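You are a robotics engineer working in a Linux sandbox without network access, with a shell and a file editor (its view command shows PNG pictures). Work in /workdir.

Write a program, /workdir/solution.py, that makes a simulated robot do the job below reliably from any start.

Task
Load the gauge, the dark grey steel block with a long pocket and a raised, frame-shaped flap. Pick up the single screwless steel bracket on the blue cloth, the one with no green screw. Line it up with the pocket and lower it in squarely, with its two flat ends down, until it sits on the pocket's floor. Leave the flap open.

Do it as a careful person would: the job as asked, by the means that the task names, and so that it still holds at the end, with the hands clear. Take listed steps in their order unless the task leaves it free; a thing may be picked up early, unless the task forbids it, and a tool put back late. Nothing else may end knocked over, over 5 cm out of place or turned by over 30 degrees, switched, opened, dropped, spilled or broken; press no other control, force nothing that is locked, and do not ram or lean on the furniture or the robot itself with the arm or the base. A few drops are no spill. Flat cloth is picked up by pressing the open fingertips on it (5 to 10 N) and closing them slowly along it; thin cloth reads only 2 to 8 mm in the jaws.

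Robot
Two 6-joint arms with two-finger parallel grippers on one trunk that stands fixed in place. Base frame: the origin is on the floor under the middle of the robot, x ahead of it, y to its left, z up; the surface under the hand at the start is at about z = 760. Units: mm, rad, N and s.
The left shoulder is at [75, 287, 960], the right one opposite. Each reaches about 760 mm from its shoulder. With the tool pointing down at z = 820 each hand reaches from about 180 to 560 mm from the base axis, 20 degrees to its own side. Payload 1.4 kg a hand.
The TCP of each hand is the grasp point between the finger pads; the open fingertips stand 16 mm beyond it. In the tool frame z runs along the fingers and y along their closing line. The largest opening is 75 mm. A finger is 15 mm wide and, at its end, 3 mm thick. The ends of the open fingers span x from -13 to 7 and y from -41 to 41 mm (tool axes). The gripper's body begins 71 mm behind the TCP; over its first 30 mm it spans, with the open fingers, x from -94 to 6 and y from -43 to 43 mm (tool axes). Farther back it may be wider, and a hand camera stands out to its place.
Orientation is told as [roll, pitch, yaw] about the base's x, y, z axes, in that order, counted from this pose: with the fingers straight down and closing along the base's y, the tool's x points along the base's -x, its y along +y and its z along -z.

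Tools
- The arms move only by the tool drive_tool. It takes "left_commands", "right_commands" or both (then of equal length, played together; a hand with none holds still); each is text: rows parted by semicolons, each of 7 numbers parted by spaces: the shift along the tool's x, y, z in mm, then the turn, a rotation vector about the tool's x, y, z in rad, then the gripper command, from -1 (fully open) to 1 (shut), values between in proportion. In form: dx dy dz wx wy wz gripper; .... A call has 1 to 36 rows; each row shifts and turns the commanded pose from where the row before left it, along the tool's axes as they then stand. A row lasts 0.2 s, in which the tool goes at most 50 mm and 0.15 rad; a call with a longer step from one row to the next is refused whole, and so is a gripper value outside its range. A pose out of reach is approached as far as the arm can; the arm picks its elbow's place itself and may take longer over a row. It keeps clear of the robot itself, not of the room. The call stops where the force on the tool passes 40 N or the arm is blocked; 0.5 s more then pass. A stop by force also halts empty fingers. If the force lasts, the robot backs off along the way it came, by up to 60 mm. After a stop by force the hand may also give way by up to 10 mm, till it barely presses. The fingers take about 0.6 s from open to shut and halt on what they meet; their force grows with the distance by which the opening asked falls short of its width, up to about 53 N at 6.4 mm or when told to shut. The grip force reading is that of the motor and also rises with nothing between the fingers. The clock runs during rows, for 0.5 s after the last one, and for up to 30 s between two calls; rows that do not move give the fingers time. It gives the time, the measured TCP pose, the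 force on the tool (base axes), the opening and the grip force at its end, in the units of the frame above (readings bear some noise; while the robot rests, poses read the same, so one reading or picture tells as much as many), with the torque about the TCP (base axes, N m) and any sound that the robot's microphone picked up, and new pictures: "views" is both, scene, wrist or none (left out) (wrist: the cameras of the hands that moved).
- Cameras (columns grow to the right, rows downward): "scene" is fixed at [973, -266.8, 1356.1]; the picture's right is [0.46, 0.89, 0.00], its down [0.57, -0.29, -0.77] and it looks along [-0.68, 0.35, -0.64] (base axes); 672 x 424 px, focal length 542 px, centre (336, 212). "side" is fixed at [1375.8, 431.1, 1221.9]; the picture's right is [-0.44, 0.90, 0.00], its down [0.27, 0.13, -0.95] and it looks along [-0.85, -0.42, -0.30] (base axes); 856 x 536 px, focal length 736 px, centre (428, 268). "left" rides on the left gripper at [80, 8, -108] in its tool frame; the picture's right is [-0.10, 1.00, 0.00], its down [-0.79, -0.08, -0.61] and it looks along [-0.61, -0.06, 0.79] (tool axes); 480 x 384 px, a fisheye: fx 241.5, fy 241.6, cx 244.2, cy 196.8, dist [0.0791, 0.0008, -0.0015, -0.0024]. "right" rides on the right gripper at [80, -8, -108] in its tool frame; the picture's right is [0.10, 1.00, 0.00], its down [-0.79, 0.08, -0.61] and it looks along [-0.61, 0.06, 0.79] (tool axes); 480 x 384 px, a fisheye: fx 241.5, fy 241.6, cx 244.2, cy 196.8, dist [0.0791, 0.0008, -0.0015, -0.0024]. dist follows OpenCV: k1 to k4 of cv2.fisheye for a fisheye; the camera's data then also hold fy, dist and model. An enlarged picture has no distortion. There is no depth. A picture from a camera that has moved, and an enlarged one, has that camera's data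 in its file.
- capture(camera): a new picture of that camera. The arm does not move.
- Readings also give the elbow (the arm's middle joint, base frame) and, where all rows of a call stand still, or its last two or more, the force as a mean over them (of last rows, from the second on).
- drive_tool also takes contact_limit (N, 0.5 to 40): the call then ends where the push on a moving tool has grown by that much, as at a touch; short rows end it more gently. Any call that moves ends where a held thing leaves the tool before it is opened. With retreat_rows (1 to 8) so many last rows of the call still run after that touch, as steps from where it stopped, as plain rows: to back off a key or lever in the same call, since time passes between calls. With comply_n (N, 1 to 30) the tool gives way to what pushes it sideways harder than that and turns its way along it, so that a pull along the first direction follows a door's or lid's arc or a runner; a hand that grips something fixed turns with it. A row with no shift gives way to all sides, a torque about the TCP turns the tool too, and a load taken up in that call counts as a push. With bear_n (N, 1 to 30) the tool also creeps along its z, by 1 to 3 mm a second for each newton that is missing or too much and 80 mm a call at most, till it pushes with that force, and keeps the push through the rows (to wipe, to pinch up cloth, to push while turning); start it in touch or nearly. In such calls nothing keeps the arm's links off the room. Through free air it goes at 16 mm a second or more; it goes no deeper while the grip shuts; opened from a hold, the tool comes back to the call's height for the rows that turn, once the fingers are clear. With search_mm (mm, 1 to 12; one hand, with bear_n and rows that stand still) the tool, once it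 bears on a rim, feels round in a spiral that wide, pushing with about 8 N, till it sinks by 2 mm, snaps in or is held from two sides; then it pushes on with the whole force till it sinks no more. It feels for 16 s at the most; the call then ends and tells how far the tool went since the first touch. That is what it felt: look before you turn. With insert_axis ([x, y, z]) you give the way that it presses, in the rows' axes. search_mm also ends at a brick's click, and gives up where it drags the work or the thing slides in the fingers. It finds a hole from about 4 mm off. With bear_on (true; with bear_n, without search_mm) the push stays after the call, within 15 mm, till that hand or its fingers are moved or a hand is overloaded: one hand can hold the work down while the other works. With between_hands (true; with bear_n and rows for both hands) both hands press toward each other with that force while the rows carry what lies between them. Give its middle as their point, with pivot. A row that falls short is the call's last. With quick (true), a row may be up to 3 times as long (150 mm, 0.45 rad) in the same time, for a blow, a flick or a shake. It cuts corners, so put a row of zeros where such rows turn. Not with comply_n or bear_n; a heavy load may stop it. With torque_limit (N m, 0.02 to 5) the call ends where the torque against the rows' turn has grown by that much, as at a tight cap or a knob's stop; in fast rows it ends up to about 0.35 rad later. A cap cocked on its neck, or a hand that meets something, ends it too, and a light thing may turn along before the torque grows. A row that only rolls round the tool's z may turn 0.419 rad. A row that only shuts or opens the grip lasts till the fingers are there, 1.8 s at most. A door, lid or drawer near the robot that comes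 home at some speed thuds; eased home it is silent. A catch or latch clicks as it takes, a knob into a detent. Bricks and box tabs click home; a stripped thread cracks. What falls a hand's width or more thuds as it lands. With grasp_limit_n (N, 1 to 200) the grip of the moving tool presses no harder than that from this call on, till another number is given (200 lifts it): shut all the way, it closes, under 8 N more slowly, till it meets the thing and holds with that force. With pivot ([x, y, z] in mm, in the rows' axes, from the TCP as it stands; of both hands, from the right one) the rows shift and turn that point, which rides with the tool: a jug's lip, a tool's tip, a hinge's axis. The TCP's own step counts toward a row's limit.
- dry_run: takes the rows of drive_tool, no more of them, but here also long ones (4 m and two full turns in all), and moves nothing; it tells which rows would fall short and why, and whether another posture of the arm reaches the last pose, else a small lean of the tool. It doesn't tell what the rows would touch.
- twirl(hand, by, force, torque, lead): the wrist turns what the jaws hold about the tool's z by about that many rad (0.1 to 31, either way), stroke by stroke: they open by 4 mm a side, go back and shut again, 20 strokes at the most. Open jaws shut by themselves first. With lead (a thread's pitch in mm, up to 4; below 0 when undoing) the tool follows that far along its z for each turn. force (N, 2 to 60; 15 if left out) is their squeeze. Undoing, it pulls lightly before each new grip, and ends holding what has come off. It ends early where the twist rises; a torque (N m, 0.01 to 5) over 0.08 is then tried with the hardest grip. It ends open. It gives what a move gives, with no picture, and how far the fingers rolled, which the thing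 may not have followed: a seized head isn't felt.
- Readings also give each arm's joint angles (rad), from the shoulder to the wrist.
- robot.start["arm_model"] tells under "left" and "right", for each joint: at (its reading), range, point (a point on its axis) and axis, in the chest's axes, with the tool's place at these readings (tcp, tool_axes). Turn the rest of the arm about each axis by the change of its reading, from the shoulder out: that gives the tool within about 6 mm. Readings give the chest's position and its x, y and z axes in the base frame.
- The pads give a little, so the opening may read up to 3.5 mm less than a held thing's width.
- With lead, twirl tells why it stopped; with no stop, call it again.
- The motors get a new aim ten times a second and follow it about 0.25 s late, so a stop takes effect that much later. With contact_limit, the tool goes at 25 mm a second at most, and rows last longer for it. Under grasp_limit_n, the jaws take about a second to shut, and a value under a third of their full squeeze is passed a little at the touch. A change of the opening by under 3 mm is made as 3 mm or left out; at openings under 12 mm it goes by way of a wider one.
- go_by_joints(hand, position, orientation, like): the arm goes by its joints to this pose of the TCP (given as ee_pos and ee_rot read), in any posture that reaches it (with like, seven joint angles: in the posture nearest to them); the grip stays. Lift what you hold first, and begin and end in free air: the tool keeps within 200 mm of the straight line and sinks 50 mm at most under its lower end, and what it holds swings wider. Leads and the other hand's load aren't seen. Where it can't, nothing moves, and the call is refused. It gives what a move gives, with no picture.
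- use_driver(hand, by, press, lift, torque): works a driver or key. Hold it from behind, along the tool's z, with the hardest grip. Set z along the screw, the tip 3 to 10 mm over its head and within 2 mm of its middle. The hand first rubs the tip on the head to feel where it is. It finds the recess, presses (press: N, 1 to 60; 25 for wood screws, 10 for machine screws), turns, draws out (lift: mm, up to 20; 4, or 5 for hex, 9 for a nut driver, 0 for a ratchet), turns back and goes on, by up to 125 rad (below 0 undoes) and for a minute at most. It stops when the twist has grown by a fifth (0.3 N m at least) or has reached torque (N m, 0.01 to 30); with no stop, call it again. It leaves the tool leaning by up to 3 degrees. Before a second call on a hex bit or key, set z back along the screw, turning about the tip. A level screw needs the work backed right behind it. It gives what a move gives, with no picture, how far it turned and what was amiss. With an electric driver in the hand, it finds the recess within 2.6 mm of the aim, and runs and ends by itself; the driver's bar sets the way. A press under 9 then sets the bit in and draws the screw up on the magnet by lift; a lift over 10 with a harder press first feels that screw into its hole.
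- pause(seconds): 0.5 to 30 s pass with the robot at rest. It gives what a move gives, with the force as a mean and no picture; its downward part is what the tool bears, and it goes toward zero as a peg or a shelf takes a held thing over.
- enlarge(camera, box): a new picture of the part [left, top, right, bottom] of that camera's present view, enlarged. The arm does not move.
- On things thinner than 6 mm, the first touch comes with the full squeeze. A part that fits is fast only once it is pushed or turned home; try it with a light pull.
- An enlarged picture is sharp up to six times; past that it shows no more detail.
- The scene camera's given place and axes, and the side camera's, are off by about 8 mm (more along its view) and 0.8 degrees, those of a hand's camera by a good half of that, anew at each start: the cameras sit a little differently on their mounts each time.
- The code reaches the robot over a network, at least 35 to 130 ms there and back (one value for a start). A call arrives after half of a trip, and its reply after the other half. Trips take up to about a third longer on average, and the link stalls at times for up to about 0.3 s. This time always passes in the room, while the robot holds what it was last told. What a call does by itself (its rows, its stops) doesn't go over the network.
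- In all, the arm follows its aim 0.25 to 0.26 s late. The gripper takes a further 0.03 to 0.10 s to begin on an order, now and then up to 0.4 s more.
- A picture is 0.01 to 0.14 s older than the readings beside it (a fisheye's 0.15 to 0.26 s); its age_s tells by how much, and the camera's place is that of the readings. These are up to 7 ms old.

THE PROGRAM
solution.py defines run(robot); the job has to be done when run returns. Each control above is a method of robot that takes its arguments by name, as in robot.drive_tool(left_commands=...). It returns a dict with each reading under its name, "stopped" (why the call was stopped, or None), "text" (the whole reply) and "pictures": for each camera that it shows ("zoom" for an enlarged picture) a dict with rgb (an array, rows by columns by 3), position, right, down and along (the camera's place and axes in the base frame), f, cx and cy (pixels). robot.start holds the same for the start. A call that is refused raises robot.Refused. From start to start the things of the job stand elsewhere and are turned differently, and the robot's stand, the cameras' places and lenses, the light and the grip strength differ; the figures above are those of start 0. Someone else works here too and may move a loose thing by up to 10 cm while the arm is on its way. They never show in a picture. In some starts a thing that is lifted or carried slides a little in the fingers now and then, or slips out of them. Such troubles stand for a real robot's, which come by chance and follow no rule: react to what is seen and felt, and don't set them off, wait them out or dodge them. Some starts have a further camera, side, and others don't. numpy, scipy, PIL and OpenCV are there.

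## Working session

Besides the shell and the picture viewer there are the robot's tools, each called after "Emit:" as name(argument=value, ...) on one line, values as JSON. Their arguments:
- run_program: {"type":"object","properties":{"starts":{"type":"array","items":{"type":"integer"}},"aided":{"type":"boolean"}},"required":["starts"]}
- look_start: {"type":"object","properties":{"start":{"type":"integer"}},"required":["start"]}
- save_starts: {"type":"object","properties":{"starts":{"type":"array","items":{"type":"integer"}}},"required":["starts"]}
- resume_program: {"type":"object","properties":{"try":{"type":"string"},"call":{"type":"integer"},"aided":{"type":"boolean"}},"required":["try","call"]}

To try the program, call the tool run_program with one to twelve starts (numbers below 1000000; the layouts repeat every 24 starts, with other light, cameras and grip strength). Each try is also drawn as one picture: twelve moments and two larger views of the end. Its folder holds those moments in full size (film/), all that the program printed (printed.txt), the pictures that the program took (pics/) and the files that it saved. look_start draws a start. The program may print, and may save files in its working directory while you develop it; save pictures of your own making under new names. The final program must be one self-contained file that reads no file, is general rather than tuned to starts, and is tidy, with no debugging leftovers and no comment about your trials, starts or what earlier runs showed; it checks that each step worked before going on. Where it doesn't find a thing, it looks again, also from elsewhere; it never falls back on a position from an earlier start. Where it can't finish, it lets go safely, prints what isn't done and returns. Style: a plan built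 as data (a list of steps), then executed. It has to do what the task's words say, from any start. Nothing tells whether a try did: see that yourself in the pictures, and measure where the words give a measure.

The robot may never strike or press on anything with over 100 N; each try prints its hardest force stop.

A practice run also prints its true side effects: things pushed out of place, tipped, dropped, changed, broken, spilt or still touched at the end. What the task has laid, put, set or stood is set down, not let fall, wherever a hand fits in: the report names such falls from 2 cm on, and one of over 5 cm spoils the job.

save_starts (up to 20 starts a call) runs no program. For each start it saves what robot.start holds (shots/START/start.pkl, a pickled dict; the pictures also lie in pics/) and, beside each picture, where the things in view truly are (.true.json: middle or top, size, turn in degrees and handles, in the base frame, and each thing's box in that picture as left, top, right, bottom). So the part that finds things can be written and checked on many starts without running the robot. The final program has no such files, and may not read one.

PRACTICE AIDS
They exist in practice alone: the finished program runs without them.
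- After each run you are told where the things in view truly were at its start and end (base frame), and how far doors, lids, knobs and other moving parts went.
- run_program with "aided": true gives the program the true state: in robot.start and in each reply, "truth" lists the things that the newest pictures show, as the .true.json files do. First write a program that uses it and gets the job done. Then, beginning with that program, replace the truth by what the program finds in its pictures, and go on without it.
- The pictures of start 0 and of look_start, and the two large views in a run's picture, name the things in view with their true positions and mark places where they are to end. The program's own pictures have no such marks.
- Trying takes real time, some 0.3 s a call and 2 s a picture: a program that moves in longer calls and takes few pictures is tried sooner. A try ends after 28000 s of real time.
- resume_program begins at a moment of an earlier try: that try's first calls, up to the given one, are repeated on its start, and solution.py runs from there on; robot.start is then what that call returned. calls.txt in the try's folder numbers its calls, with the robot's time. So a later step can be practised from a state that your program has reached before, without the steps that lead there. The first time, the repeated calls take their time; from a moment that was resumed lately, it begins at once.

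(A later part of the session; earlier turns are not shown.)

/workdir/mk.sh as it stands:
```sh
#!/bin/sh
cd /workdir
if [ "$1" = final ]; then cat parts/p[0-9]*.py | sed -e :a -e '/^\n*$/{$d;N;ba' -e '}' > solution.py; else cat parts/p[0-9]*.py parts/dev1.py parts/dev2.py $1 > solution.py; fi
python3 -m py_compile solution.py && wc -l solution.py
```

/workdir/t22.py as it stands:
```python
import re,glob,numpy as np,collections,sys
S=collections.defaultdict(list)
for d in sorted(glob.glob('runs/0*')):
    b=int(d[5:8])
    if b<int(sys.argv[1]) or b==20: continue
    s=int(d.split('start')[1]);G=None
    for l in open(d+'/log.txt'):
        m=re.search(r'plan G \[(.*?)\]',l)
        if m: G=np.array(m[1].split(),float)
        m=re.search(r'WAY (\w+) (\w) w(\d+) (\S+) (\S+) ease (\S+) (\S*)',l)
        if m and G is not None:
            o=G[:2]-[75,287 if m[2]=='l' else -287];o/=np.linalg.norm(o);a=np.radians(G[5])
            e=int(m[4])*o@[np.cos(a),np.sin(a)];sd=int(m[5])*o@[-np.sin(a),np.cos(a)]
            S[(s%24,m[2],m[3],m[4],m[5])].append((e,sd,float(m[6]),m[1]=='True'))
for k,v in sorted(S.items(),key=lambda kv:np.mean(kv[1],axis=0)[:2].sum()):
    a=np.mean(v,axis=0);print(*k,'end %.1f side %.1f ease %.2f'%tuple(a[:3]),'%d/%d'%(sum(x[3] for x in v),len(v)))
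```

```bash
cd /workdir && cat parts/p7_job.py
```

```text
# ----------------------------------------------------------------------------
# What is known of the table
# ----------------------------------------------------------------------------

CARRY_HEIGHT = 37.0     # of the bracket's flat ends over the cloth
LOOK_HEIGHT = 115.0     # a hand that is raised by this much passes over the flap
PARKING = {"left": shift(280, 380, 1000) @ DOWN, "right": shift(280, -380, 1000) @ DOWN}
LOOKOUTS = [(side, as_tool([x, sign * y, 970, 0, -lean * DEG, -sign * heading * DEG]))
            for x, y, lean, heading in ((470, 130, 15, 20), (420, 30, 10, 35), (560, 170, 30, 15), (450, 300, 10, 0))
            for side, sign in (("right", -1), ("left", 1))]


def renewed(known, seen):
    """What is known from close by stands, unless the thing is now plainly seen elsewhere."""
    return seen if known is None or (seen is not None and apart(known, seen) > 30) else known


class Job:
    """The two hands, and where the gauge and the bracket were last seen."""

    def __init__(self, robot):
        self.robot = robot
        self.hands = {side: Hand(robot, side) for side in PARKING}
        self.errors = {name: np.zeros(6) for name in ("scene", "side") if name in robot.start["pictures"]}
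        self.afar = {}              # the gauge's frame as a fixed camera last told it
        self.gauge = self.bracket = None
        self.seen_closely = False   # a hand's camera has shown which way round the gauge stands
        self.regrip = False         # the present hold would not seat it
        self.parting = None         # the hand that the bracket left, not for the cloth, and a place over it
        self.spots = []             # where it was to be set down so far
        self.seated = False
        self.plan = []

    def holder(self):
        return next((hand for hand in self.hands.values() if hand.load is not None), None)

    def view(self, camera):
        return View(self.robot.capture(camera=camera)["pictures"][camera])

    def travel(self, hand, goal):
        tools = trace(hand.tool(), [], goal) if self.gauge is None else route(hand, goal, self.gauge)
        if tools is None:
            raise Setback(f"the {hand.side} hand has no free way")
        hand.move(tools, 25.0 if hand.load is None else 12.0)

    def park(self, but=None):
        for side, hand in self.hands.items():
            if hand is not but and hand.load is None and norm(gap(hand.tool(), PARKING[side])[:3]) > 40:
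                self.travel(hand, PARKING[side])

    def send(self, hand, goal):
        """Brings an empty hand, wide open, to a place from which it is to look."""
        self.park(but=hand)
        hand.opening = FULL_OPENING
        self.travel(hand, hand.within_reach(goal))
        if not hand.calibrated:
            hand.calibrate()

    def recognise(self, camera, view, place, models, blockers=()):
        """Searches a camera's view for a thing and checks the likeliest spots closely; its frame there or None."""
        if GAUGE not in models:
            blockers = [*blockers, (GAUGE.solids, inv(place) @ self.gauge)]
        for model in models:
            for frame in search(model, view, place, WORK_AREA, 4):
                guess = inv(place) @ frame
                either_way = apply(guess, [*model.corners, *model.corners * [1, -1, 1]])
                views = enlarged(self.robot, camera, view, either_way, 25)
                rough = scattered_fit(model, guess, views, 5.0, blockers)
                fit = either_way_round(model, rough, views, blockers)
                if rough.share > 0.4 and is_sound(model, fit) and tilt_of(place @ fit.frame) < 0.3:
                    if model is GAUGE or not has_green_screw(fit, views[0]):
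                        return fit.frame
        return None

    def find_from_afar(self, *models):
        for camera in self.errors:
            view = self.view(camera)
            seen = self.recognise(camera, view, view.place, models)
            if seen is not None:
                frame = levelled(view.place, seen, models[0])
                if GAUGE in models:
                    if self.seen_closely and (inv(self.gauge) @ frame)[0, 0] < 0:
                        frame = frame @ GAUGE_REVERSED
                    self.afar = {camera: frame}
                    if self.seen_closely and not self.errors[camera].any():
                        self.learn_errors()
                return nudged(frame, self.errors[camera])
        return None

    def learn_errors(self):
        """A fixed camera's error is what lies between its word on the gauge and that of a hand's camera."""
        for camera, frame in self.afar.items():
            if apart(frame, self.gauge) < 80:
                self.errors[camera] = gap(frame, self.gauge)

    def find_by_hand(self, hand, models):
        seen = self.recognise(hand.side, self.view(hand.side), hand.camera(), models, hand.blockers())
        return None if seen is None else hand.anchor(seen, models[0])

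    def looks(self, models):
        """Looks for a thing from ever more places, and yields what each look finds."""
        yield self.find_from_afar(*models)
        for hand in self.hands.values():
            yield self.find_by_hand(hand, models)
        self.park()
        yield self.find_from_afar(*models)
        for side, lookout in LOOKOUTS:
            self.send(self.hands[side], lookout)
            yield self.find_by_hand(self.hands[side], models)

    def find(self, name, *models):
        for frame in self.looks(models):
            if frame is not None:
                return frame
        raise Setback(f"the {name} is nowhere to be seen")

    def note_parting(self, hand):
        self.bracket = hand.tool() @ hand.load
        self.parting = hand, shift(z=TABLE_Z + LOOK_HEIGHT - self.bracket[2, 3]) @ hand.tool()
        self.bracket[2, 3] = min(self.bracket[2, 3], TABLE_Z + RIM_HEIGHT)

    def gauge_nearby(self, hand):
        """The gauge's frame as a hand sees it from over the bracket, if it can."""
        gauge = hand.sight(self.gauge, 25, GAUGE) if norm(gap(self.gauge, self.bracket)[:2]) < 200 else None
        return self.gauge if gauge is None else gauge

    def find_fallen(self, hand, lookout):
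        """Whether the bracket shows where it left the hand; it may lie in, on or against the gauge."""
        self.send(hand, lookout)
        self.gauge = self.gauge_nearby(hand)
        bracket = hand.sight_fallen(self.bracket, 45, self.gauge)
        if bracket is None:
            return False
        self.bracket, self.seated = bracket, is_seated(inv(self.gauge) @ bracket)
        if tilt_of(bracket) < 0.12 and distance(self.gauge, GAUGE.solids, apply(bracket, BRACKET.corners)) > 5:
            self.parting = None
        return True

    def survey(self):
        holder = self.holder()
        self.gauge = renewed(self.gauge, self.find_from_afar(GAUGE) if holder else self.find("gauge", GAUGE))
        if holder:
            self.bracket = holder.tool() @ holder.load
        elif not (self.parting and self.find_fallen(*self.parting)):
            seen = self.find("screwless bracket", BRACKET, BRIDGE)
            self.bracket, self.parting = seen if self.parting else renewed(self.bracket, seen), None

    def sight_gauge(self, hand, margin):
        gauge = hand.sight(self.gauge, margin, GAUGE)
        if gauge is None:
            raise Setback("the gauge is not where it was")
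        self.gauge, self.seen_closely = gauge, True

    def measure(self, hand, expected):
        """The bracket's frame in the gauge's, both from one picture; expected is the same, roughly."""
        guess = inv(hand.camera()) @ self.gauge
        views = hand.close_view(guess, GAUGE.corners[GAUGE.corners[:, 2] < 10], 10)
        fingers = hand.blockers(False)
        blockers = fingers + [(BRACKET.solids, guess @ expected)]
        gauge = first_sound(GAUGE, near_fits(GAUGE, guess, views, blockers, (8.0, 0.03)), views, blockers)
        if gauge.share < 0.6:
            raise Setback("the gauge is not where it was")
        self.gauge = hand.anchor(gauge.frame, GAUGE)
        guess = gauge.frame @ expected if hand.load is None else inv(hand.mount) @ hand.load
        blockers = fingers + [(HOLLOW_GAUGE, gauge.frame)]
        bracket = followed(guess, views, blockers)
        if bracket.share < 0.6:
            raise Setback("the bracket can't be made out over the gauge")
        if hand.load is not None:
            hand.load = hand.mount @ bracket.frame
        return inv(gauge.frame) @ bracket.frame


# ----------------------------------------------------------------------------
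# Entering the pocket
# ----------------------------------------------------------------------------

# The pocket is tighter than the arm is exact, so its walls do the last of the lining up. The
# bracket's place is told by six lengths (mm): its gap to the leading end wall, the gaps of its
# leading and trailing end to the leading side wall, the heights of these two corners over the
# rim, and how much higher its other side is. A stage steers toward aim until the lengths have
# been under done in as many looks as it asks for; where it has stopped moving, nearly will do.
Stage = namedtuple("Stage", "aim done looks wiggle")
ANY = np.inf
HOVER = np.array((4.0, 2.7, 2.7, 3.5, 8.0, 3.6))
STAGES = [
    Stage((3.5, 2.3, 2.3, -4.0, 0.5, 3.6), (ANY, ANY, ANY, -2.0, ANY, ANY), 1, 0.0),        # first corner in
    Stage((-1.8, 1.5, 1.7, -3.8, 1.0, 3.6), (1.2, ANY, ANY, -1.2, ANY, ANY), 2, 0.0),       # up to the end wall
    Stage((-1.0, 1.2, 1.4, -4.2, -4.2, 3.6), (ANY, ANY, ANY, -1.5, -2.0, ANY), 1, 0.0),     # second corner in
    Stage((0.3, -1.8, -1.8, -5.0, -5.0, 3.4), (ANY, 1.5, 1.5, -2.5, -2.5, ANY), 2, 0.018),  # up to the side wall
    Stage((0.3, -1.0, -1.0, -7.5, -7.5, 2.5), (ANY, ANY, ANY, -4.6, -4.6, ANY), 1, 0.018),  # down to the floor
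    Stage((0.3, 0.0, 0.0, -8.0, -8.0, -0.5), (ANY, ANY, ANY, -4.6, -4.6, 0.8), 2, 0.0),     # flat on the floor
]
WAITING = shift(0, -75, CARRY_HEIGHT - RIM_HEIGHT)


class Entry:
    """A way to enter the pocket: which way round the bracket is, and which of its corners leads."""

    def __init__(self, flip, end, side):
        self.flip, self.end, self.side = turn(z=np.pi * flip), end, side

    def lengths(self, bracket):
        x, y = self.end * BRACKET_HALF[0], self.side * BRACKET_HALF[1]
        first, second, third = apply(bracket @ self.flip, [(x, y, 0), (-x, y, 0), (x, -y, 0)])
        return np.array([POCKET_HALF[0] - self.end * first[0], POCKET_HALF[1] - self.side * first[1],
                         POCKET_HALF[1] - self.side * second[1], first[2], second[2], third[2] - first[2]])

    def frame(self, lengths):
        """The bracket's frame in the gauge's that has these six lengths."""
        to_end, first_gap, second_gap, first_z, second_z, rise = lengths
        length, width = BRACKET_HALF
        corner = shift(self.end * (POCKET_HALF[0] - to_end), self.side * (POCKET_HALF[1] - first_gap), first_z)
        attitude = (turn(z=self.end * self.side * (second_gap - first_gap) / (2 * length))
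                    @ turn(y=self.end * (second_z - first_z) / (2 * length)) @ turn(-self.side * rise / (2 * width)))
        return corner @ attitude @ shift(-self.end * length, -self.side * width) @ self.flip


ENTRIES = [Entry(*each) for each in product((0, 1), (-1, 1), (-1, 1))]


def is_seated(bracket):
    """Whether the bracket (in the gauge's frame) has both flat ends on the pocket's floor."""
    corners = apply(bracket, box((-50, 50), (-15, 15), (0,)))
    return norm(bracket[:2, 3]) < 2.5 and np.all(np.abs(corners[:, 2] + POCKET_DEPTH) < 2.0)


# ----------------------------------------------------------------------------
# Choosing hands, grips and places
# ----------------------------------------------------------------------------

def ease_merit(ease, least):
    return np.where(ease > least, np.log(np.clip(ease, 0.01, 0.3) / 0.3), -np.inf)


def least_room(tools, openings, gauge, wanted):
    """The least clearance in each wanted row of tool frames."""
    room = np.zeros(len(tools))
    for opening in set(openings):
        index = np.flatnonzero(wanted & (openings == opening))
        room[index] = clearance(tools[index], opening, gauge).reshape(-1, tools.shape[1]).min(axis=1)
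    return room


def pick_merits(hand, grips, brackets, gauge, strict=True):
    """How well the hand can take the bracket (one frame, or one for each grip) by each grip."""
    tools = brackets @ np.array([grip.frame for grip in grips])
    tools = np.stack([shift(z=z) @ tools for z in (0, 30, 60)], axis=1)
    ease = np.minimum(hand.ease(tools[:, 0]), hand.ease(tools[:, 2]))
    height = np.minimum(bounds(tools[:, 0], CAMERA_HOUSING)[:, 2] - 8, [
        bounds(tool, hand_model(grip.opening).corners)[0, 2] for tool, grip in zip(tools[:, 0], grips)]) - TABLE_Z
    merits = 0.7 * ease_merit(ease * (height > 1), 0.12 if strict else 0.02) - [hand.cost(grip) for grip in grips]
    room = least_room(tools, np.array([grip.opening for grip in grips]), gauge, np.isfinite(merits))
    return merits + np.where(room > (5 if strict else 3), np.minimum(room - 20, 0) / 10, -np.inf)


def entry_merits(hand, grips, gauge, strict=True):
    """How well the hand can seat the bracket in each grip (rows) by each entry (columns)."""
    brackets = np.array([[shift(z=-POCKET_DEPTH) @ entry.flip, entry.frame(STAGES[0].aim), WAITING @ entry.flip]
                         for entry in ENTRIES])
    tools = np.concatenate([gauge @ brackets @ grip.frame for grip in grips])
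    ease = (hand.ease(tools).reshape(-1, 3) + [0, 0, 0.04]).min(axis=1)
    height = bounds(tools, CAMERA_HOUSING)[:, 2].reshape(-1, 3).min(axis=1) - TABLE_Z
    sees = (height > 14) & ((inv(gauge) @ tools[:, 0] @ hand.mount)[:, 1, 3] < 30)      # not from behind the flap
    merits = 1.3 * ease_merit(ease * sees, 0.06 if strict else 0.04) + np.minimum(height - 60, 0) / 35
    openings = np.repeat([loosened(grip) for grip in grips], len(ENTRIES))
    widths = np.repeat([grip.width for grip in grips], len(ENTRIES))
    room = np.minimum(least_room(tools[:, :1], openings, gauge, np.isfinite(merits)),
                      least_room(tools[:, 1:2], widths, gauge, np.isfinite(merits)) - 1)
    merits += np.where(room > (1 if strict else -1), np.minimum(room - 5, 0) / 5, -np.inf)
    outward = unit(((gauge[:3, 3] - hand.arm.points[0]) @ gauge[:3, :3])[:2])
    return merits.reshape(len(grips), -1) + [0.15 * (outward @ (entry.end, entry.side) - 1) for entry in ENTRIES]


def best_entry(job, hand, entries=ENTRIES):
    """The best of the entries for the hold that the hand truly has."""
    merits = entry_merits(hand, [hand.hold()], job.gauge, strict=False)[0]
    merit, index = max((merits[ENTRIES.index(entry)], k) for k, entry in enumerate(entries))
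    if merit == -np.inf:
        raise Setback("this hold does not reach into the pocket")
    return entries[index]


def free_spots(job):
    """Frames on bare cloth, away from the gauge, where the bracket could be set down, and their costs."""
    view, cell = job.view("scene"), 5.0
    xs, ys = (np.arange(low, high, cell) for low, high in WORK_AREA)
    x, y = np.meshgrid(xs, ys)
    taken = table_map(view, view.place, xs, ys)
    taken[np.hypot(x - job.bracket[0, 3], y - job.bracket[1, 3]) < 90] = 0
    taken = cv2.blur(taken, (33, 33), borderType=cv2.BORDER_REPLICATE)
    spots, costs = [], []
    for row, column in product(range(0, len(ys), 8), range(0, len(xs), 8)):
        place = np.array([xs[column], ys[row], TABLE_Z])
        beside = apply(inv(job.gauge), place)
        if 170 < norm(beside) < 380 and 340 < place[0] < 600:
            tries = sum(norm(spot[:3, 3] - place) < 120 for spot in job.spots)
            for yaw in np.arange(0, 360, 20) * DEG:
                spots.append(shift(*place) @ turn(z=yaw))
                way = gap(job.bracket, spots[-1])
                length = norm(beside) + max(beside[1], 0) + norm(way[:2]) + 40 * abs(way[5])
                costs.append(30 * taken[row, column] + length / 800 + max(0, tries - 1))
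    return np.array(spots), np.array(costs)


# ----------------------------------------------------------------------------
# The steps
# ----------------------------------------------------------------------------

def look_over(job, hand, hold):
    """Looks down at the gauge with the hand turned as it will be for seating the bracket."""
    job.send(hand, job.gauge @ shift(0, -28, LOOK_HEIGHT) @ hold)
    planned = job.gauge
    job.sight_gauge(hand, 40)
    job.learn_errors()
    if apart(planned, job.gauge) > 45:
        raise Setback("the gauge stands otherwise than it seemed")


def pick_up(job, hand, grip):
    job.send(hand, shift(z=LOOK_HEIGHT) @ job.bracket @ grip.frame)
    gauge = job.gauge_nearby(hand)
    for height, margin in ((50, 40), (20, 15), (0, 12)):
        if job.parting:
            bracket = hand.sight_fallen(job.bracket, margin, gauge)
        else:
            bracket = hand.sight(job.bracket, margin, BRACKET, BRIDGE)
        if bracket is None:
            raise Setback("the bracket is not where it was")
        turned = abs(wrapped(yaw_of(bracket) - yaw_of(job.bracket)))
        job.bracket = bracket
        if turned > 0.5 or pick_merits(hand, [grip], bracket, gauge, strict=False)[0] == -np.inf:
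            job.bracket = job.gauge @ inv(gauge) @ bracket
            raise Setback("the bracket needs another grip")
        goal = shift(z=height) @ bracket @ grip.frame
        hand.opening = grip.opening
        hand.move([shift(z=0.7 * (hand.tool() - goal)[2, 3]) @ goal, shift(z=2) @ goal], 10.0)
        hand.settle(goal, 1.2 + height / 20)

    load = hand.between_jaws(inv(hand.tool()) @ job.bracket)
    if load is None or norm((grip.frame @ load)[:3, 3]) > 8:
        raise Setback("the bracket is not between the fingers")
    hand.settle(hand.tool() @ load @ grip.frame)
    hand.grip = grip
    hand.set_opening(0.0, grasp_limit_n=grip.force)
    if not hand.holds():
        raise Setback("the fingers did not close on the bracket")
    hand.load, job.parting = inv(grip.frame), None
    hand.move([shift(z=CARRY_HEIGHT) @ hand.tool()], 8.0)
    check_hold(hand)


def check_hold(hand):
    load = hand.between_jaws(hand.load) if hand.holds() else None
    if load is None:
        raise Setback("the bracket has shifted in the fingers")
    hand.load = load


def set_down(job, hand, spot):
    goal = spot @ inv(hand.load)
    if bounds(goal, CAMERA_HOUSING)[0, 2] < TABLE_Z + 10:      # it has sagged; the cloth will right it
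        goal = spot @ hand.grip.frame
    job.travel(hand, shift(z=CARRY_HEIGHT) @ goal)
    hand.move([shift(z=14) @ goal], 6.0)
    if not hand.holds():
        raise Setback("the bracket has slipped out")
    touch_down(job, hand, TABLE_Z + 10)
    job.bracket = spot


def touch_down(job, hand, under=TABLE_Z + RIM_HEIGHT + 10):
    """Lowers the bracket until something below the given height bears it, and lets go."""
    heights = [hand.read()[2, 3]]
    while len(heights) < 4 or heights[-4] - heights[-1] > 2.0 or (hand.tool() @ hand.load)[2, 3] > under:
        if len(heights) > 30 or hand.read()[2, 3] - hand.aim[2, 3] > 25:
            raise Setback("the bracket did not come down on the cloth")
        hand.drive([shift(z=-3) @ hand.aim], 3.0)
        heights.append(hand.read()[2, 3])
    hand.release()
    hand.rise(LOOK_HEIGHT)


def line_up(job, hand):
    """Brings the bracket alongside the pocket, on the side that is free of the flap."""
    job.survey()
    job.regrip = True
    flip = best_entry(job, hand).flip
    job.travel(hand, job.gauge @ WAITING @ flip @ inv(hand.load))
    hand.feel_play()
    check_hold(hand)
    job.sight_gauge(hand, 20)


def lower_in(job, hand):
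    for _ in range(5):
        held = inv(job.gauge) @ hand.tool() @ hand.load
        entry = best_entry(job, hand, [each for each in ENTRIES if (held @ each.flip)[0, 0] > 0])
        start = job.gauge @ shift(0, -10, 9) @ entry.frame(HOVER) @ inv(hand.load)
        hand.drive([nudged(hand.aim, gap(hand.tool(), start))], 4.0)
        if feel_way_in(job, hand, entry):
            return
        hand.drive([hand.read(), shift(z=20) @ hand.read()], 4.0)
    raise Setback("the bracket would not enter the pocket")


def feel_way_in(job, hand, entry):
    """Steers the bracket through the stages by sight; false if it sticks or jumps out again."""
    def look():
        seen = entry.lengths(job.measure(hand, inv(job.gauge) @ hand.tool() @ hand.load))
        if seen[3:5].min() > 2:
            hand.note_play()
        return seen

    lengths = look()
    for stage in STAGES:
        first, passed, grace = stage is STAGES[0], 0, 0.0
        for _ in range(16 if first else 9):
            if not first and (lengths[3] > 0 or lengths[:3].min() < -2.5):
                return False
            astray = lengths[3] > -1.5 and not (0.7 < lengths[0] < 8 and 0.7 < lengths[1] < 6.5)
            change = (HOVER if astray and first else stage.aim) - lengths
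            change[3:5] -= min(0.0, change[3:5].mean() + 4.5)
            change[3:5] -= 0.0 if first else max(0.0, change[3:5].min())
            change[5] = np.clip(change[5], -1.4, 1.4)
            goal = job.gauge @ entry.frame(lengths + 0.8 * change) @ inv(hand.load)
            hand.creep(gap(hand.tool(), goal), stage.wiggle, may_rise=first)
            before, lengths = lengths, look()
            if np.abs(lengths - before).max() < 0.6:
                grace = min(grace + 0.3, 1.2)
            passed += np.all(lengths - grace < stage.done)
            if passed == stage.looks:
                break
        else:
            return False
    return True


def let_go(job, hand):
    job.note_parting(hand)
    hand.release()
    tool, away = hand.tool(), -job.gauge[:3, 1]
    hand.move([shift(z=22) @ tool, shift(*12 * away + [0, 0, 50]) @ tool], 5.0)


def inspect(job, hand):
    bracket = job.measure(hand, inv(job.gauge) @ job.bracket)
    job.bracket = job.gauge @ bracket
    if not is_seated(bracket):
        raise Setback("the bracket does not sit on the pocket's floor")
    job.seated = True


def free_hands(job):
    """Brings the hands back into free air."""
    for hand in job.hands.values():
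        if hand.load is not None and not hand.holds():
            job.note_parting(hand)
            hand.load = None
        if hand.load is None and hand.grip is not None:
            hand.release()
        lowest = TABLE_Z + 25 + (LOOK_HEIGHT if hand.load is None else CARRY_HEIGHT)
        if hand.tool()[2, 3] < lowest - 8:
            hand.rise(lowest - hand.tool()[2, 3])


def put_away(job, hand):
    """Sets a bracket that could not be seated back on the cloth."""
    set_down(job, hand, best_relay(job, hand, hand.hold(), [Seating(0.0, hand, hand.hold(), None, True)])[0])


# ----------------------------------------------------------------------------
# The plan
# ----------------------------------------------------------------------------

Step = namedtuple("Step", "words action arguments", defaults=((),))
Seating = namedtuple("Seating", "merit hand grip entry relayed")    # relayed: set down first, to get that grip
ATTEMPTS = 9


def possible_holds(job):
    """The (merit, hand, grip) by which the bracket is held or can be picked up."""
    holder = job.holder()
    if holder:
        return [(0.0, holder, holder.hold())]
    for strict in (True, False):
        holds = [(merit, hand, grip) for hand in job.hands.values()
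                 for merit, grip in zip(pick_merits(hand, GRIPS, job.bracket, job.gauge, strict), GRIPS)
                 if merit > -np.inf]
        if holds:
            return holds
    raise Setback("the bracket is out of reach")


def possible_seatings(job, holds):
    """The ways to seat the bracket, the best first."""
    for strict in (True, False):
        seatings = []
        for hand in job.hands.values():
            options = [(-hand.cost(grip) - 1.2, grip, True) for grip in GRIPS if grip.seats]
            options += [(merit, grip, False) for merit, who, grip in holds
                        if who is hand and grip.seats and not job.regrip]
            rows = entry_merits(hand, [grip for _, grip, _ in options], job.gauge, strict)
            seatings += [Seating(merit + row.max(), hand, grip, ENTRIES[row.argmax()], relayed)
                         for (merit, grip, relayed), row in zip(options, rows) if row.max() > -np.inf]
        if seatings:
            return sorted(seatings, key=lambda seating: -seating.merit)
    raise Setback("the pocket is out of reach")


def best_relay(job, giver, grip, seatings):
    """The best place for the giver to set the bracket down, and the seating that goes on from there."""
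    spots, costs = free_spots(job)
    for strict in (True, False):
        given = pick_merits(giver, [grip] * len(spots), spots, job.gauge, strict) - costs
        taken = [pick_merits(each.hand, [each.grip] * len(spots), spots, job.gauge, strict) for each in seatings]
        merits = given + np.array(taken) + [[each.merit] for each in seatings]
        if merits.max() > -np.inf:
            row, column = np.unravel_index(merits.argmax(), merits.shape)
            return spots[column], seatings[row]
    raise Setback("there is no room to set the bracket down")


def make_plan(job):
    """Lists the steps from the present state on; the bracket changes hands or grips on the cloth if need be."""
    holder, job.plan = job.holder(), []
    if job.seated:
        return
    job.regrip &= holder is not None
    holds = possible_holds(job)
    seatings = possible_seatings(job, holds)
    seating, relay = seatings[0], []
    if seating.relayed:
        _, giver, grip = max(holds, key=lambda hold: hold[0])
        spot, seating = best_relay(job, giver, grip, [each for each in seatings if each.relayed][:4])
        job.spots.append(spot)
        relay = [Step("pick up the bracket", pick_up, (giver, grip)),
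                 Step("set it down for a better grip", set_down, (giver, spot))]
    hand = seating.hand
    look = Step("look at the gauge", look_over, (hand, seating.entry.flip @ seating.grip.frame))
    pick = Step("pick up the bracket", pick_up, (hand, seating.grip))
    if holder:
        fetching = [relay[-1], look, pick] if relay else []
    else:
        fetching = [look, *relay, pick]
    for who, grip in (step.arguments for step in fetching if step.action is pick_up):
        who.tries[grip.kind] += 1
    job.plan = fetching + [Step("line it up with the pocket", line_up, (hand,)),
                           Step("lower it to the pocket's floor", lower_in, (hand,)),
                           Step("let go of it", let_go, (hand,)),
                           Step("see that it sits", inspect, (hand,))]


FREE_HANDS = Step("raise the hands", free_hands)
PREPARATION = [FREE_HANDS, Step("find the gauge and the bracket", Job.survey), Step("make a plan", make_plan)]
WITHDRAWAL = [FREE_HANDS, Step("take the hands clear", Job.park)]


def carry_out(job, steps):
    """Does the steps in their order; false as soon as one of them fails."""
    for words, action, arguments in steps:
        try:
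            action(job, *arguments)
        except (Setback, job.robot.Refused) as trouble:
            print(f"Could not {words}: {trouble}.")
            return False
    return True


def run(robot):
    job = Job(robot)
    for _ in range(ATTEMPTS):
        if carry_out(job, PREPARATION) and carry_out(job, job.plan):
            break
    for action in (put_away, touch_down):
        if job.holder():
            carry_out(job, [FREE_HANDS])
        if job.holder():
            carry_out(job, [Step("put the bracket down", action, (job.holder(),))])
    if not (carry_out(job, WITHDRAWAL) or carry_out(job, WITHDRAWAL)) or job.holder():
        print("Not done: the hands are not clear.")
    if not job.seated:
        print("Not done: the bracket does not sit in the gauge's pocket.")
```

```bash
cd /workdir && python3 t22.py 18; cat t11.py; cat parts/p6_hand.py
```

```text
22 r 67 -1 -1 end -0.5 side -0.8 ease 0.66 1/4
4 l 12 1 -1 end -1.0 side -0.2 ease 0.10 8/8
1 r 67 -1 -1 end -0.0 side -1.0 ease 0.26 1/1
7 r 12 1 -1 end 0.0 side -1.0 ease 0.48 2/3
4 l 12 1 1 end -1.0 side 0.2 ease 0.09 6/12
11 r 12 -1 -1 end 0.2 side -1.0 ease 0.30 1/1
14 r 67 -1 -1 end 0.5 side -0.9 ease 0.07 8/9
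0 r 12 -1 -1 end 0.9 side -0.5 ease 0.31 3/3
19 l 12 1 -1 end 0.9 side -0.5 ease 0.24 1/1
20 r 67 -1 1 end -0.3 side 1.0 ease 0.41 1/1
6 r 12 1 -1 end 1.0 side -0.2 ease 0.34 2/2
4 l 12 -1 -1 end 1.0 side -0.2 ease 0.16 3/3
7 l 12 1 -1 end 1.0 side -0.2 ease 0.30 1/1
1 r 67 1 1 end 0.0 side 1.0 ease 0.35 2/2
7 r 12 -1 1 end 0.0 side 1.0 ease 0.48 2/2
10 r 12 -1 -1 end 1.0 side 0.1 ease 0.41 2/2
18 r 12 1 1 end 0.1 side 1.0 ease 0.50 1/1
21 r 67 1 1 end 0.1 side 1.0 ease 0.81 2/2
5 l 12 1 -1 end 1.0 side 0.2 ease 0.29 3/3
9 r 12 -1 -1 end 0.2 side 1.0 ease 0.51 3/3
6 r 12 1 1 end 1.0 side 0.2 ease 0.44 1/1
11 r 67 -1 1 end 0.2 side 1.0 ease 0.72 2/2
23 r 12 -1 -1 end 0.3 side 1.0 ease 0.55 1/1
18 l 12 1 1 end 1.0 side 0.3 ease 0.38 1/1
20 r 67 1 1 end 0.3 side 1.0 ease 0.43 1/1
13 r 12 -1 -1 end 1.0 side 0.3 ease 0.69 2/2
16 r 12 1 1 end 1.0 side 0.3 ease 0.66 1/1
15 l 67 1 1 end 0.3 side 0.9 ease 0.45 1/1
3 r 12 1 -1 end 0.9 side 0.4 ease 0.52 3/3
8 r 12 1 -1 end 0.9 side 0.4 ease 0.70 2/2
22 r 67 1 1 end 0.5 side 0.8 ease 0.71 3/3
19 l 12 1 1 end 0.8 side 0.5 ease 0.48 1/1
12 r 67 1 1 end 0.8 side 0.6 ease 0.46 2/2
2 r 12 -1 -1 end 0.7 side 0.7 ease 0.56 3/3
17 r 12 1 -1 end 0.7 side 0.7 ease 0.74 2/2
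from lib2 import *
class Rb:
    def __init__(s,d): s.start=d
    def capture(s,camera): return s.start
def desc(a):
    if isinstance(a,Hand): return a.side[0]
    if isinstance(a,Grip): return 'w%.0f %s'%(a.width,','.join(map(str,(as_vector(a.frame)*[1,1,1,57.3,57.3,57.3]).round()[[0,3,4,5]].astype(int))))
    return ','.join(map(str,np.r_[a[:2,3],yaw_of(a)/DEG].round().astype(int)))
def rt(h,goal,G):
    r=route(h,goal,G);h.tool=lambda:goal
    return ' NOROUTE' if r is None else ' n%d'%len(r)+(' TOP' if h.load is not None and r[:,2,3].max()>880 else '')
def sim(d,B,G):
    j=Job(Rb(d));j.gauge=G;j.bracket=B
    try: make_plan(j);p=j.plan
    except Setback as e: return 'FAIL '+str(e)
    o=[]
    for st in p[:-3]:
        h=st.arguments[0]
        if st.action is look_over:
            T=h.within_reach(G@shift(0,-28,LOOK_HEIGHT)@st.arguments[1]);o.append('look %.2f'%h.ease(T)[0]+rt(h,T,G));continue
        o.append(' '.join(map(desc,st.arguments)))
        if st.action is pick_up:
            g=st.arguments[1];h.load=None;o[-1]+=' e%.2f'%h.ease(B@g.frame)[0]+rt(h,h.within_reach(shift(z=LOOK_HEIGHT)@B@g.frame),G);T=shift(z=CARRY_HEIGHT)@B@g.frame;h.tool=lambda T=T:T;h.load=inv(g.frame);h.grip=g;h.opening=0;h.value=lambda n,g=g:g.width
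        elif st.action is set_down: B=st.arguments[1];o[-1]+=rt(h,shift(z=CARRY_HEIGHT)@B@g.frame,G)
        else:
            e=best_entry(j,h);goal=G@WAITING@e.flip@g.frame
            o[-1]+=' %d,%d e%.2f %.2f room %.0f'%(e.end,e.side,h.ease(G@e.frame(STAGES[0].aim)@g.frame)[0],h.ease(goal)[0],clearance(G@shift(z=-6)@e.flip@g.frame,loosened(g),G)[0])+rt(h,goal,G)
    return ' | '.join(o)
if __name__=='__main__':
  for s in range(24):
    t=time.time();r=sim(*load(s));print(s,'%.0fs'%(time.time()-t),r)
# ----------------------------------------------------------------------------
# Cameras and hands
# ----------------------------------------------------------------------------

AROUND = sorted(product((-1, 0, 1), repeat=2), key=norm)
LEAST_PLAY = np.outer((-1, 1), np.full(6, 0.008))   # the lags (rad) that the joints' friction alone can hold


class Setback(Exception):
    """A step did not work; the job looks again and plans anew."""


def enlarged(robot, camera, whole, points, margin):
    """A list with a close view of the points (camera axes; margin in mm), empty if out of sight."""
    pixels = whole.project(points)
    pad = margin * whole.lens["f"] / norm(points.mean(axis=0))
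    border = 0 if whole.lens.get("dist") is None else np.array([50, 15])
    low = np.maximum(pixels.min(axis=0) - pad, border).astype(int)
    high = np.minimum(pixels.max(axis=0) + pad, whole.size - border).astype(int)
    if min(high - low) < 16:
        return []
    return [View(robot.enlarge(camera=camera, box=[*low.tolist(), *high.tolist()])["pictures"]["zoom"])]


def scattered_fit(model, guess, views, spread, blockers=(), on_cloth=True, trust=(15.0, 0.15)):
    """The best fit from guesses scattered by spread (mm) across the line of sight."""
    sight = unit(guess[:3, 3])
    across = unit(np.cross(sight, [0, 1, 0]))
    best = Fit(guess)
    for a, b in AROUND:
        start = shift(*spread * (a * across + b * np.cross(sight, across))) @ guess
        fit = fit_model(model, start, views, (1.2 * spread, spread), blockers, on_cloth, (trust[0], trust[1] / 10))
        best = best_of(best, fit_model(model, fit.frame, views, np.geomspace(spread, 1, 5), blockers, on_cloth, trust))
        if best.share > (0.75 if on_cloth else 0.9):
            break
    return best


def near_fits(model, guess, views, blockers, trust):
    """Yields fits for a thing whose place is known within some millimetres."""
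    yield fit_model(model, guess, views, (3, 2.2), blockers, model is GAUGE, trust)
    for depth in (0, -3, 3) if model is GAUGE else ():
        yield Fit(shift(*depth * unit(guess[:3, 3])) @ guess)
    for spread, on_cloth in ((2.0, False), (4.0, True), (4.0, False)):
        yield scattered_fit(model, guess, views, spread, blockers, on_cloth, trust)


def rough_fits(model, guess, views, blockers, camera, margin):
    """Yields fits for a thing on the cloth from guesses ever farther off, up to twice the margin."""
    yield scattered_fit(model, guess, views, 4.0, blockers)
    for a, b in AROUND:
        start = guess @ shift(0.6 * margin * a, 0.6 * margin * b)
        fit = fit_model(model, start, views, (14, 10, 7, 5), blockers, trust=(20, 20, 5, 0.02, 0.02, 0.04))
        yield fit_model(model, fit.frame, views, (4, 3, 2), blockers)
    area = [(middle - 2 * margin, middle + 2 * margin) for middle in (camera @ guess)[:2, 3]]
    for frame in search(model, views[0], camera, area, 2):
        yield scattered_fit(model, inv(camera) @ frame, views, 5.0, blockers)


def fallen_fits(guess, views, blockers, camera, margin):
    """Yields fits for a bracket that may have come to lie on something, within margin of the guess."""
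    yield fit_model(BRACKET, guess, views, (3, 2.2), blockers, False)
    for frame in search_anyhow(views[0], camera, camera @ guess, margin, 25):
        yield fit_model(BRACKET, frame, views, (2.5, 2), blockers, False)


def polished(model, fit, views, blockers=(), trust=(15.0, 0.15)):
    """The fit made exact on all edges, whatever lies behind them."""
    return fit_model(model, fit.frame, views, (1.5, 1, 0.7, 0.5), blockers, False, trust)


def first_sound(model, fits, views, blockers):
    """The first of the fits that is sound once polished, or else the best."""
    best = Fit(np.eye(4))
    for fit in fits:
        best = best_of(polished(model, fit, views, blockers), best)
        if best.share > 0.85 and best.count > 80:
            break
    return best


def is_sound(model, fit):
    return fit.share > (0.86 if model is BRIDGE else 0.68) and fit.count > 110


def either_way_round(model, fit, views, blockers):
    """The polished fit, turned by half a turn if more edges bear that out."""
    if model is GAUGE:
        fits, key = (fit, scattered_fit(model, fit.frame @ GAUGE_REVERSED, views, 5.0, blockers)), support
    else:
        fits, key = (fit, Fit(fit.frame @ HALF_TURN)), lambda each: support(each) + each.count
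    return max((polished(model, each, views, blockers) for each in fits), key=key)


def followed(last, views, blockers):
    """The bracket's fit, left in its last frame unless it plainly has moved."""
    still = fit_model(BRACKET, last, views, (0.5,), blockers, False, (0.01, 0.0002))
    moved = polished(BRACKET, still, views, blockers, (1.0, 0.02))
    if moved.share < 0.85:
        others = near_fits(BRACKET, last, views, blockers, (6.0, 0.15))
        moved = max(moved, first_sound(BRACKET, others, views, blockers), key=support)
    return moved if moved.share > still.share + 0.04 and moved.count > 0.9 * still.count else still


def levelled(camera, seen, model):
    """The frame of a thing that stands on the table, from the direction in which it is seen."""
    frame, eye = camera @ seen, camera[:3, 3]
    middle = 0.0 if model is GAUGE else BRIDGE_TOP
    ray = apply(frame, (0, 0, middle)) - eye
    x, y, _ = eye + ray * (TABLE_Z + model.rest[2, 3] + middle - eye[2]) / ray[2]
    return shift(x, y, TABLE_Z) @ turn(z=yaw_of(frame)) @ model.rest


def has_green_screw(fit, view):
    outline = view.project(apply(fit.frame, box((-36, 36), (-16, 16), (0, 26))))
    inside = cv2.fillConvexPoly(np.zeros(view.rgb.shape[:2], np.uint8), cv2.convexHull(outline.astype(np.int32)), 1)
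    red, green, blue = view.blurred(1.0)[inside > 0].T
    return np.mean(green > 1.2 * np.maximum(red, blue) + 8) > 0.004


class Hand:
    """One arm with its gripper and camera.

    The motors' readings miss the true pose by a bias that changes with the posture; every
    sighting of a thing on the table renews it, so poses near that thing are exact.
    """

    def __init__(self, robot, side):
        self.robot, self.side, self.reply = robot, side, robot.start
        self.arm = Arm(robot.start, side)
        self.home = self.arm.points[0, :2] + [370, 0]
        self.aim = self.read()
        self.opening = FULL_OPENING
        self.bias = np.zeros(6)
        self.whole = View(robot.start["pictures"].get(side) or robot.capture(camera=side)["pictures"][side])
        self.mount = inv(self.read()) @ self.whole.place
        self.calibrated = False
        self.play = LEAST_PLAY
        self.tries = Counter()      # how often each kind of grip has been planned
        self.grip = None
        self.load = None            # the held bracket's frame in the tool frame

    def value(self, name):
        return self.reply[f"{self.side}_{name}"]

    def read(self):
        return as_tool(np.r_[self.value("ee_pos"), self.value("ee_rot")])

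    def tool(self):
        return nudged(self.read(), self.bias)

    def camera(self):
        return self.tool() @ self.mount

    def ease(self, tools):
        return self.arm.ease(nudged(tools, -self.bias))

    def cost(self, grip):
        """A kind of grip that has come to nothing more than once gives way to others."""
        return grip.cost + max(0, self.tries[grip.kind] - 1)

    def within_reach(self, tool):
        """The tool frame, drawn in toward the arm's easiest place as far as need be."""
        way = self.home - tool[:2, 3]
        tools = [shift(*part * way) @ tool for part in (0, 0.1, 0.2, 0.3)]
        return tools[np.argmax(np.minimum(self.ease(tools), 0.08))]

    def drive(self, aims, speed=25.0, rest=1, **options):
        """Sends the commanded pose through the aims at speed (mm a row); a stop is a setback."""
        grip = 1 - 2 * self.opening / FULL_OPENING
        rows, ends, start = [], [], self.aim
        for aim in list(aims) + [aims[-1] if len(aims) else start] * rest:
            step = gap(start, aim)
            count = max(1, int(np.ceil(max(norm(step[:3]), 200 * norm(step[3:])) / speed)))
            for _ in range(count):
                rows.append([*(step.reshape(2, 3) / count @ start[:3, :3]).ravel(), grip])
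                start = nudged(start, step / count)
                ends.append(start)
        for first in range(0, len(rows), 36):
            text = "; ".join(" ".join(f"{x:.6f}" for x in row) for row in rows[first:first + 36])
            self.reply = self.robot.drive_tool(**{f"{self.side}_commands": text}, **options)
            self.aim = ends[min(first + 36, len(rows)) - 1]
            lag = gap(self.aim, self.read())
            fell_short = "out of reach" in self.reply["text"] or norm(lag[:3]) > 45 or norm(lag[3:]) > 0.25
            if self.reply["stopped"] or fell_short:
                self.aim = self.read()
                raise Setback(f"the {self.side} hand stopped: {self.reply['stopped'] or 'it fell short'}")

    def move(self, goals, speed=25.0):
        """Goes through the true poses."""
        self.drive(nudged(goals, -self.bias), speed)

    def lags(self):
        """How far each joint trails its command."""
        commanded, measured = self.arm.solve([self.aim, self.read()])[0]
        return commanded - measured

    def feel_play(self):
        """Raises and lowers the arm a little to learn how far its shoulder trails either way."""
        angles, self.play = self.arm.solve(self.aim)[0], LEAST_PLAY.copy()
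        for way, change in enumerate((-0.045, 0.045)):
            angles[0, SHOULDER] += change
            self.drive(self.arm.forward(angles)[0], 4.0)
            self.play[way, SHOULDER] = self.lags()[SHOULDER]

    def note_play(self):
        """In free air, friction alone holds whatever lags there are."""
        self.play = np.sort([*self.play, self.lags()], axis=0)[::2]

    def creep(self, step, wiggle, may_rise):
        """A small step (see nudged), then a dying wiggle (rad) about the upright.

        The shoulder's play is taken up first, upward only if the hand may rise. A part of the strain
        beyond the joints' play is let off, so that the push stays light where steps go against a wall.
        """
        (before, after), met = self.arm.solve([self.aim, nudged(self.aim, step)])
        if not met.all():
            raise Setback(f"the {self.side} hand is at the end of its reach")
        lags, change = self.lags(), (after - before)[SHOULDER]
        within_play = np.clip(lags, *self.play)
        trim = 0.3 * (within_play - lags)
        if change > 0.002 or (may_rise and change < -0.002):
            slack = self.play[int(change > 0), SHOULDER] - within_play[SHOULDER]
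            trim[SHOULDER] += np.sign(slack) * max(0.0, 0.8 * abs(slack) - 0.003)
        aims = self.arm.forward(np.array([before, after]) + trim)[0]
        swings = [nudged(aims[1], [0, 0, 0, 0, 0, wiggle * part]) for part in (1, -1, 0.7, -0.5, 0) if wiggle]
        self.drive([*aims, *swings], 2.5)

    def settle(self, goal, within=1.2):
        """Works off what the soft joints leave between the hand and a true pose."""
        for _ in range(8):
            miss = gap(self.tool(), goal)
            if norm(miss[:3]) < within and norm(miss[3:]) < within * 0.012:
                return
            self.drive([nudged(self.aim, 0.8 * miss)], 8.0)

    def set_opening(self, opening, **options):
        self.opening = opening
        self.drive([], rest=3, **options)

    def holds(self):
        return self.grip is not None and -4.5 < self.value("gripper_width") - self.grip.width < 2.5

    def hold(self):
        """The grip as it truly is."""
        return self.grip._replace(frame=inv(self.load))

    def release(self):
        """Takes the strain off the arm, so that it doesn't spring aside, and opens the fingers."""
        self.drive([self.read()], 4.0)
        opening, self.load, self.grip = loosened(self.grip), None, None
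        self.set_opening(opening)

    def rise(self, height):
        tool = self.tool()
        goals = [shift(z=min(height, 50)) @ tool]
        if height > 50:
            goals.append(self.within_reach(shift(z=height) @ tool))
        self.move(goals, 10.0)

    def blockers(self, with_load=True):
        back = inv(self.mount)
        result = [(hand_model(round(self.value("gripper_width"))).solids, back)]
        if with_load and self.load is not None:
            result.append((BRACKET.solids, back @ self.load))
        return result

    def close_view(self, frame, points, margin):
        return enlarged(self.robot, self.side, self.whole, apply(frame, points), margin)

    def calibrate(self):
        """Finds where the camera sits on its mount from the outlines of the open fingers."""
        fingers, trust = hand_model(FULL_OPENING), (8.0, 0.006)
        rough = scattered_fit(fingers, inv(self.mount), [self.whole], 5.0, on_cloth=False, trust=trust)
        guess = rough.frame if rough.share > 0.7 else inv(self.mount)
        views = []
        for side in (-1, 1):
            views += self.close_view(guess, box((-20, 6), (side * 37, side * 48), (-20, 16)), 8)
        fine = scattered_fit(fingers, guess, views, 2.0, on_cloth=False, trust=trust)
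        self.calibrated = fine.share > 0.6
        self.mount = inv(fine.frame if self.calibrated else guess)

    def anchor(self, seen, model):
        """Renews the bias from a thing that stands on the table; gives that thing's frame."""
        ground = self.mount @ seen @ inv(model.rest)
        sensed = self.read() @ ground
        axis = np.cross(sensed[:3, 2], [0, 0, 1])
        self.bias = np.r_[0, 0, 0, unit(axis) * tilt_of(sensed)]
        self.bias[2] = TABLE_Z - (self.tool() @ ground)[2, 3]
        return self.tool() @ ground @ model.rest

    def sight(self, expected, margin, *models):
        """The frame of a thing on the cloth within margin (mm) of where it is expected, or None."""
        camera, blockers = self.camera(), self.blockers()
        guess, corners = inv(camera) @ expected, models[0].corners
        views = self.close_view(guess, corners[corners[:, 2] < 50], margin)
        for model in models if views else ():
            fit = first_sound(model, rough_fits(model, guess, views, blockers, camera, margin), views, blockers)
            if model is GAUGE and fit.share < 0.85:
                others = near_fits(model, fit.frame, views, blockers, (8.0, 0.1))
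                fit = best_of(fit, first_sound(model, others, views, blockers))
            fit = either_way_round(model, fit, views, blockers)
            if is_sound(model, fit) and tilt_of(camera @ fit.frame) < 0.2:
                return levelled(camera, fit.frame, model) if model is BRIDGE else self.anchor(fit.frame, model)
        return None

    def sight_fallen(self, expected, margin, gauge):
        """The frame of a bracket that lies or leans within margin (mm) of where it is expected, or None."""
        camera = self.camera()
        guess, blockers = inv(camera) @ expected, self.blockers() + [(HOLLOW_GAUGE, inv(camera) @ gauge)]
        views = self.close_view(guess, BRACKET.corners, margin)
        if not views:
            return None
        fit = first_sound(BRACKET, fallen_fits(guess, views, blockers, camera, margin), views, blockers)
        return camera @ fit.frame if is_sound(BRACKET, fit) and not has_green_screw(fit, views[0]) else None

    def between_jaws(self, expected):
        """The bracket's frame in the tool frame if it is seen near the expected one, else None."""
        guess, blockers = inv(self.mount) @ expected, self.blockers(False)
        views = self.close_view(guess, BRACKET.corners, 12)
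        for model, least in ((BRACKET, 0.72), (BRIDGE, 0.86)):
            fit = first_sound(model, near_fits(model, guess, views, blockers, (8.0, 0.2)), views, blockers)
            if fit.share > least and fit.count > 60:
                return self.mount @ fit.frame
        return None
```

```bash
cd /workdir && mkdir -p bak/026 && cp parts/p[0-9]*.py bak/026/ && ./mk.sh
```

```text
1725 solution.py
```

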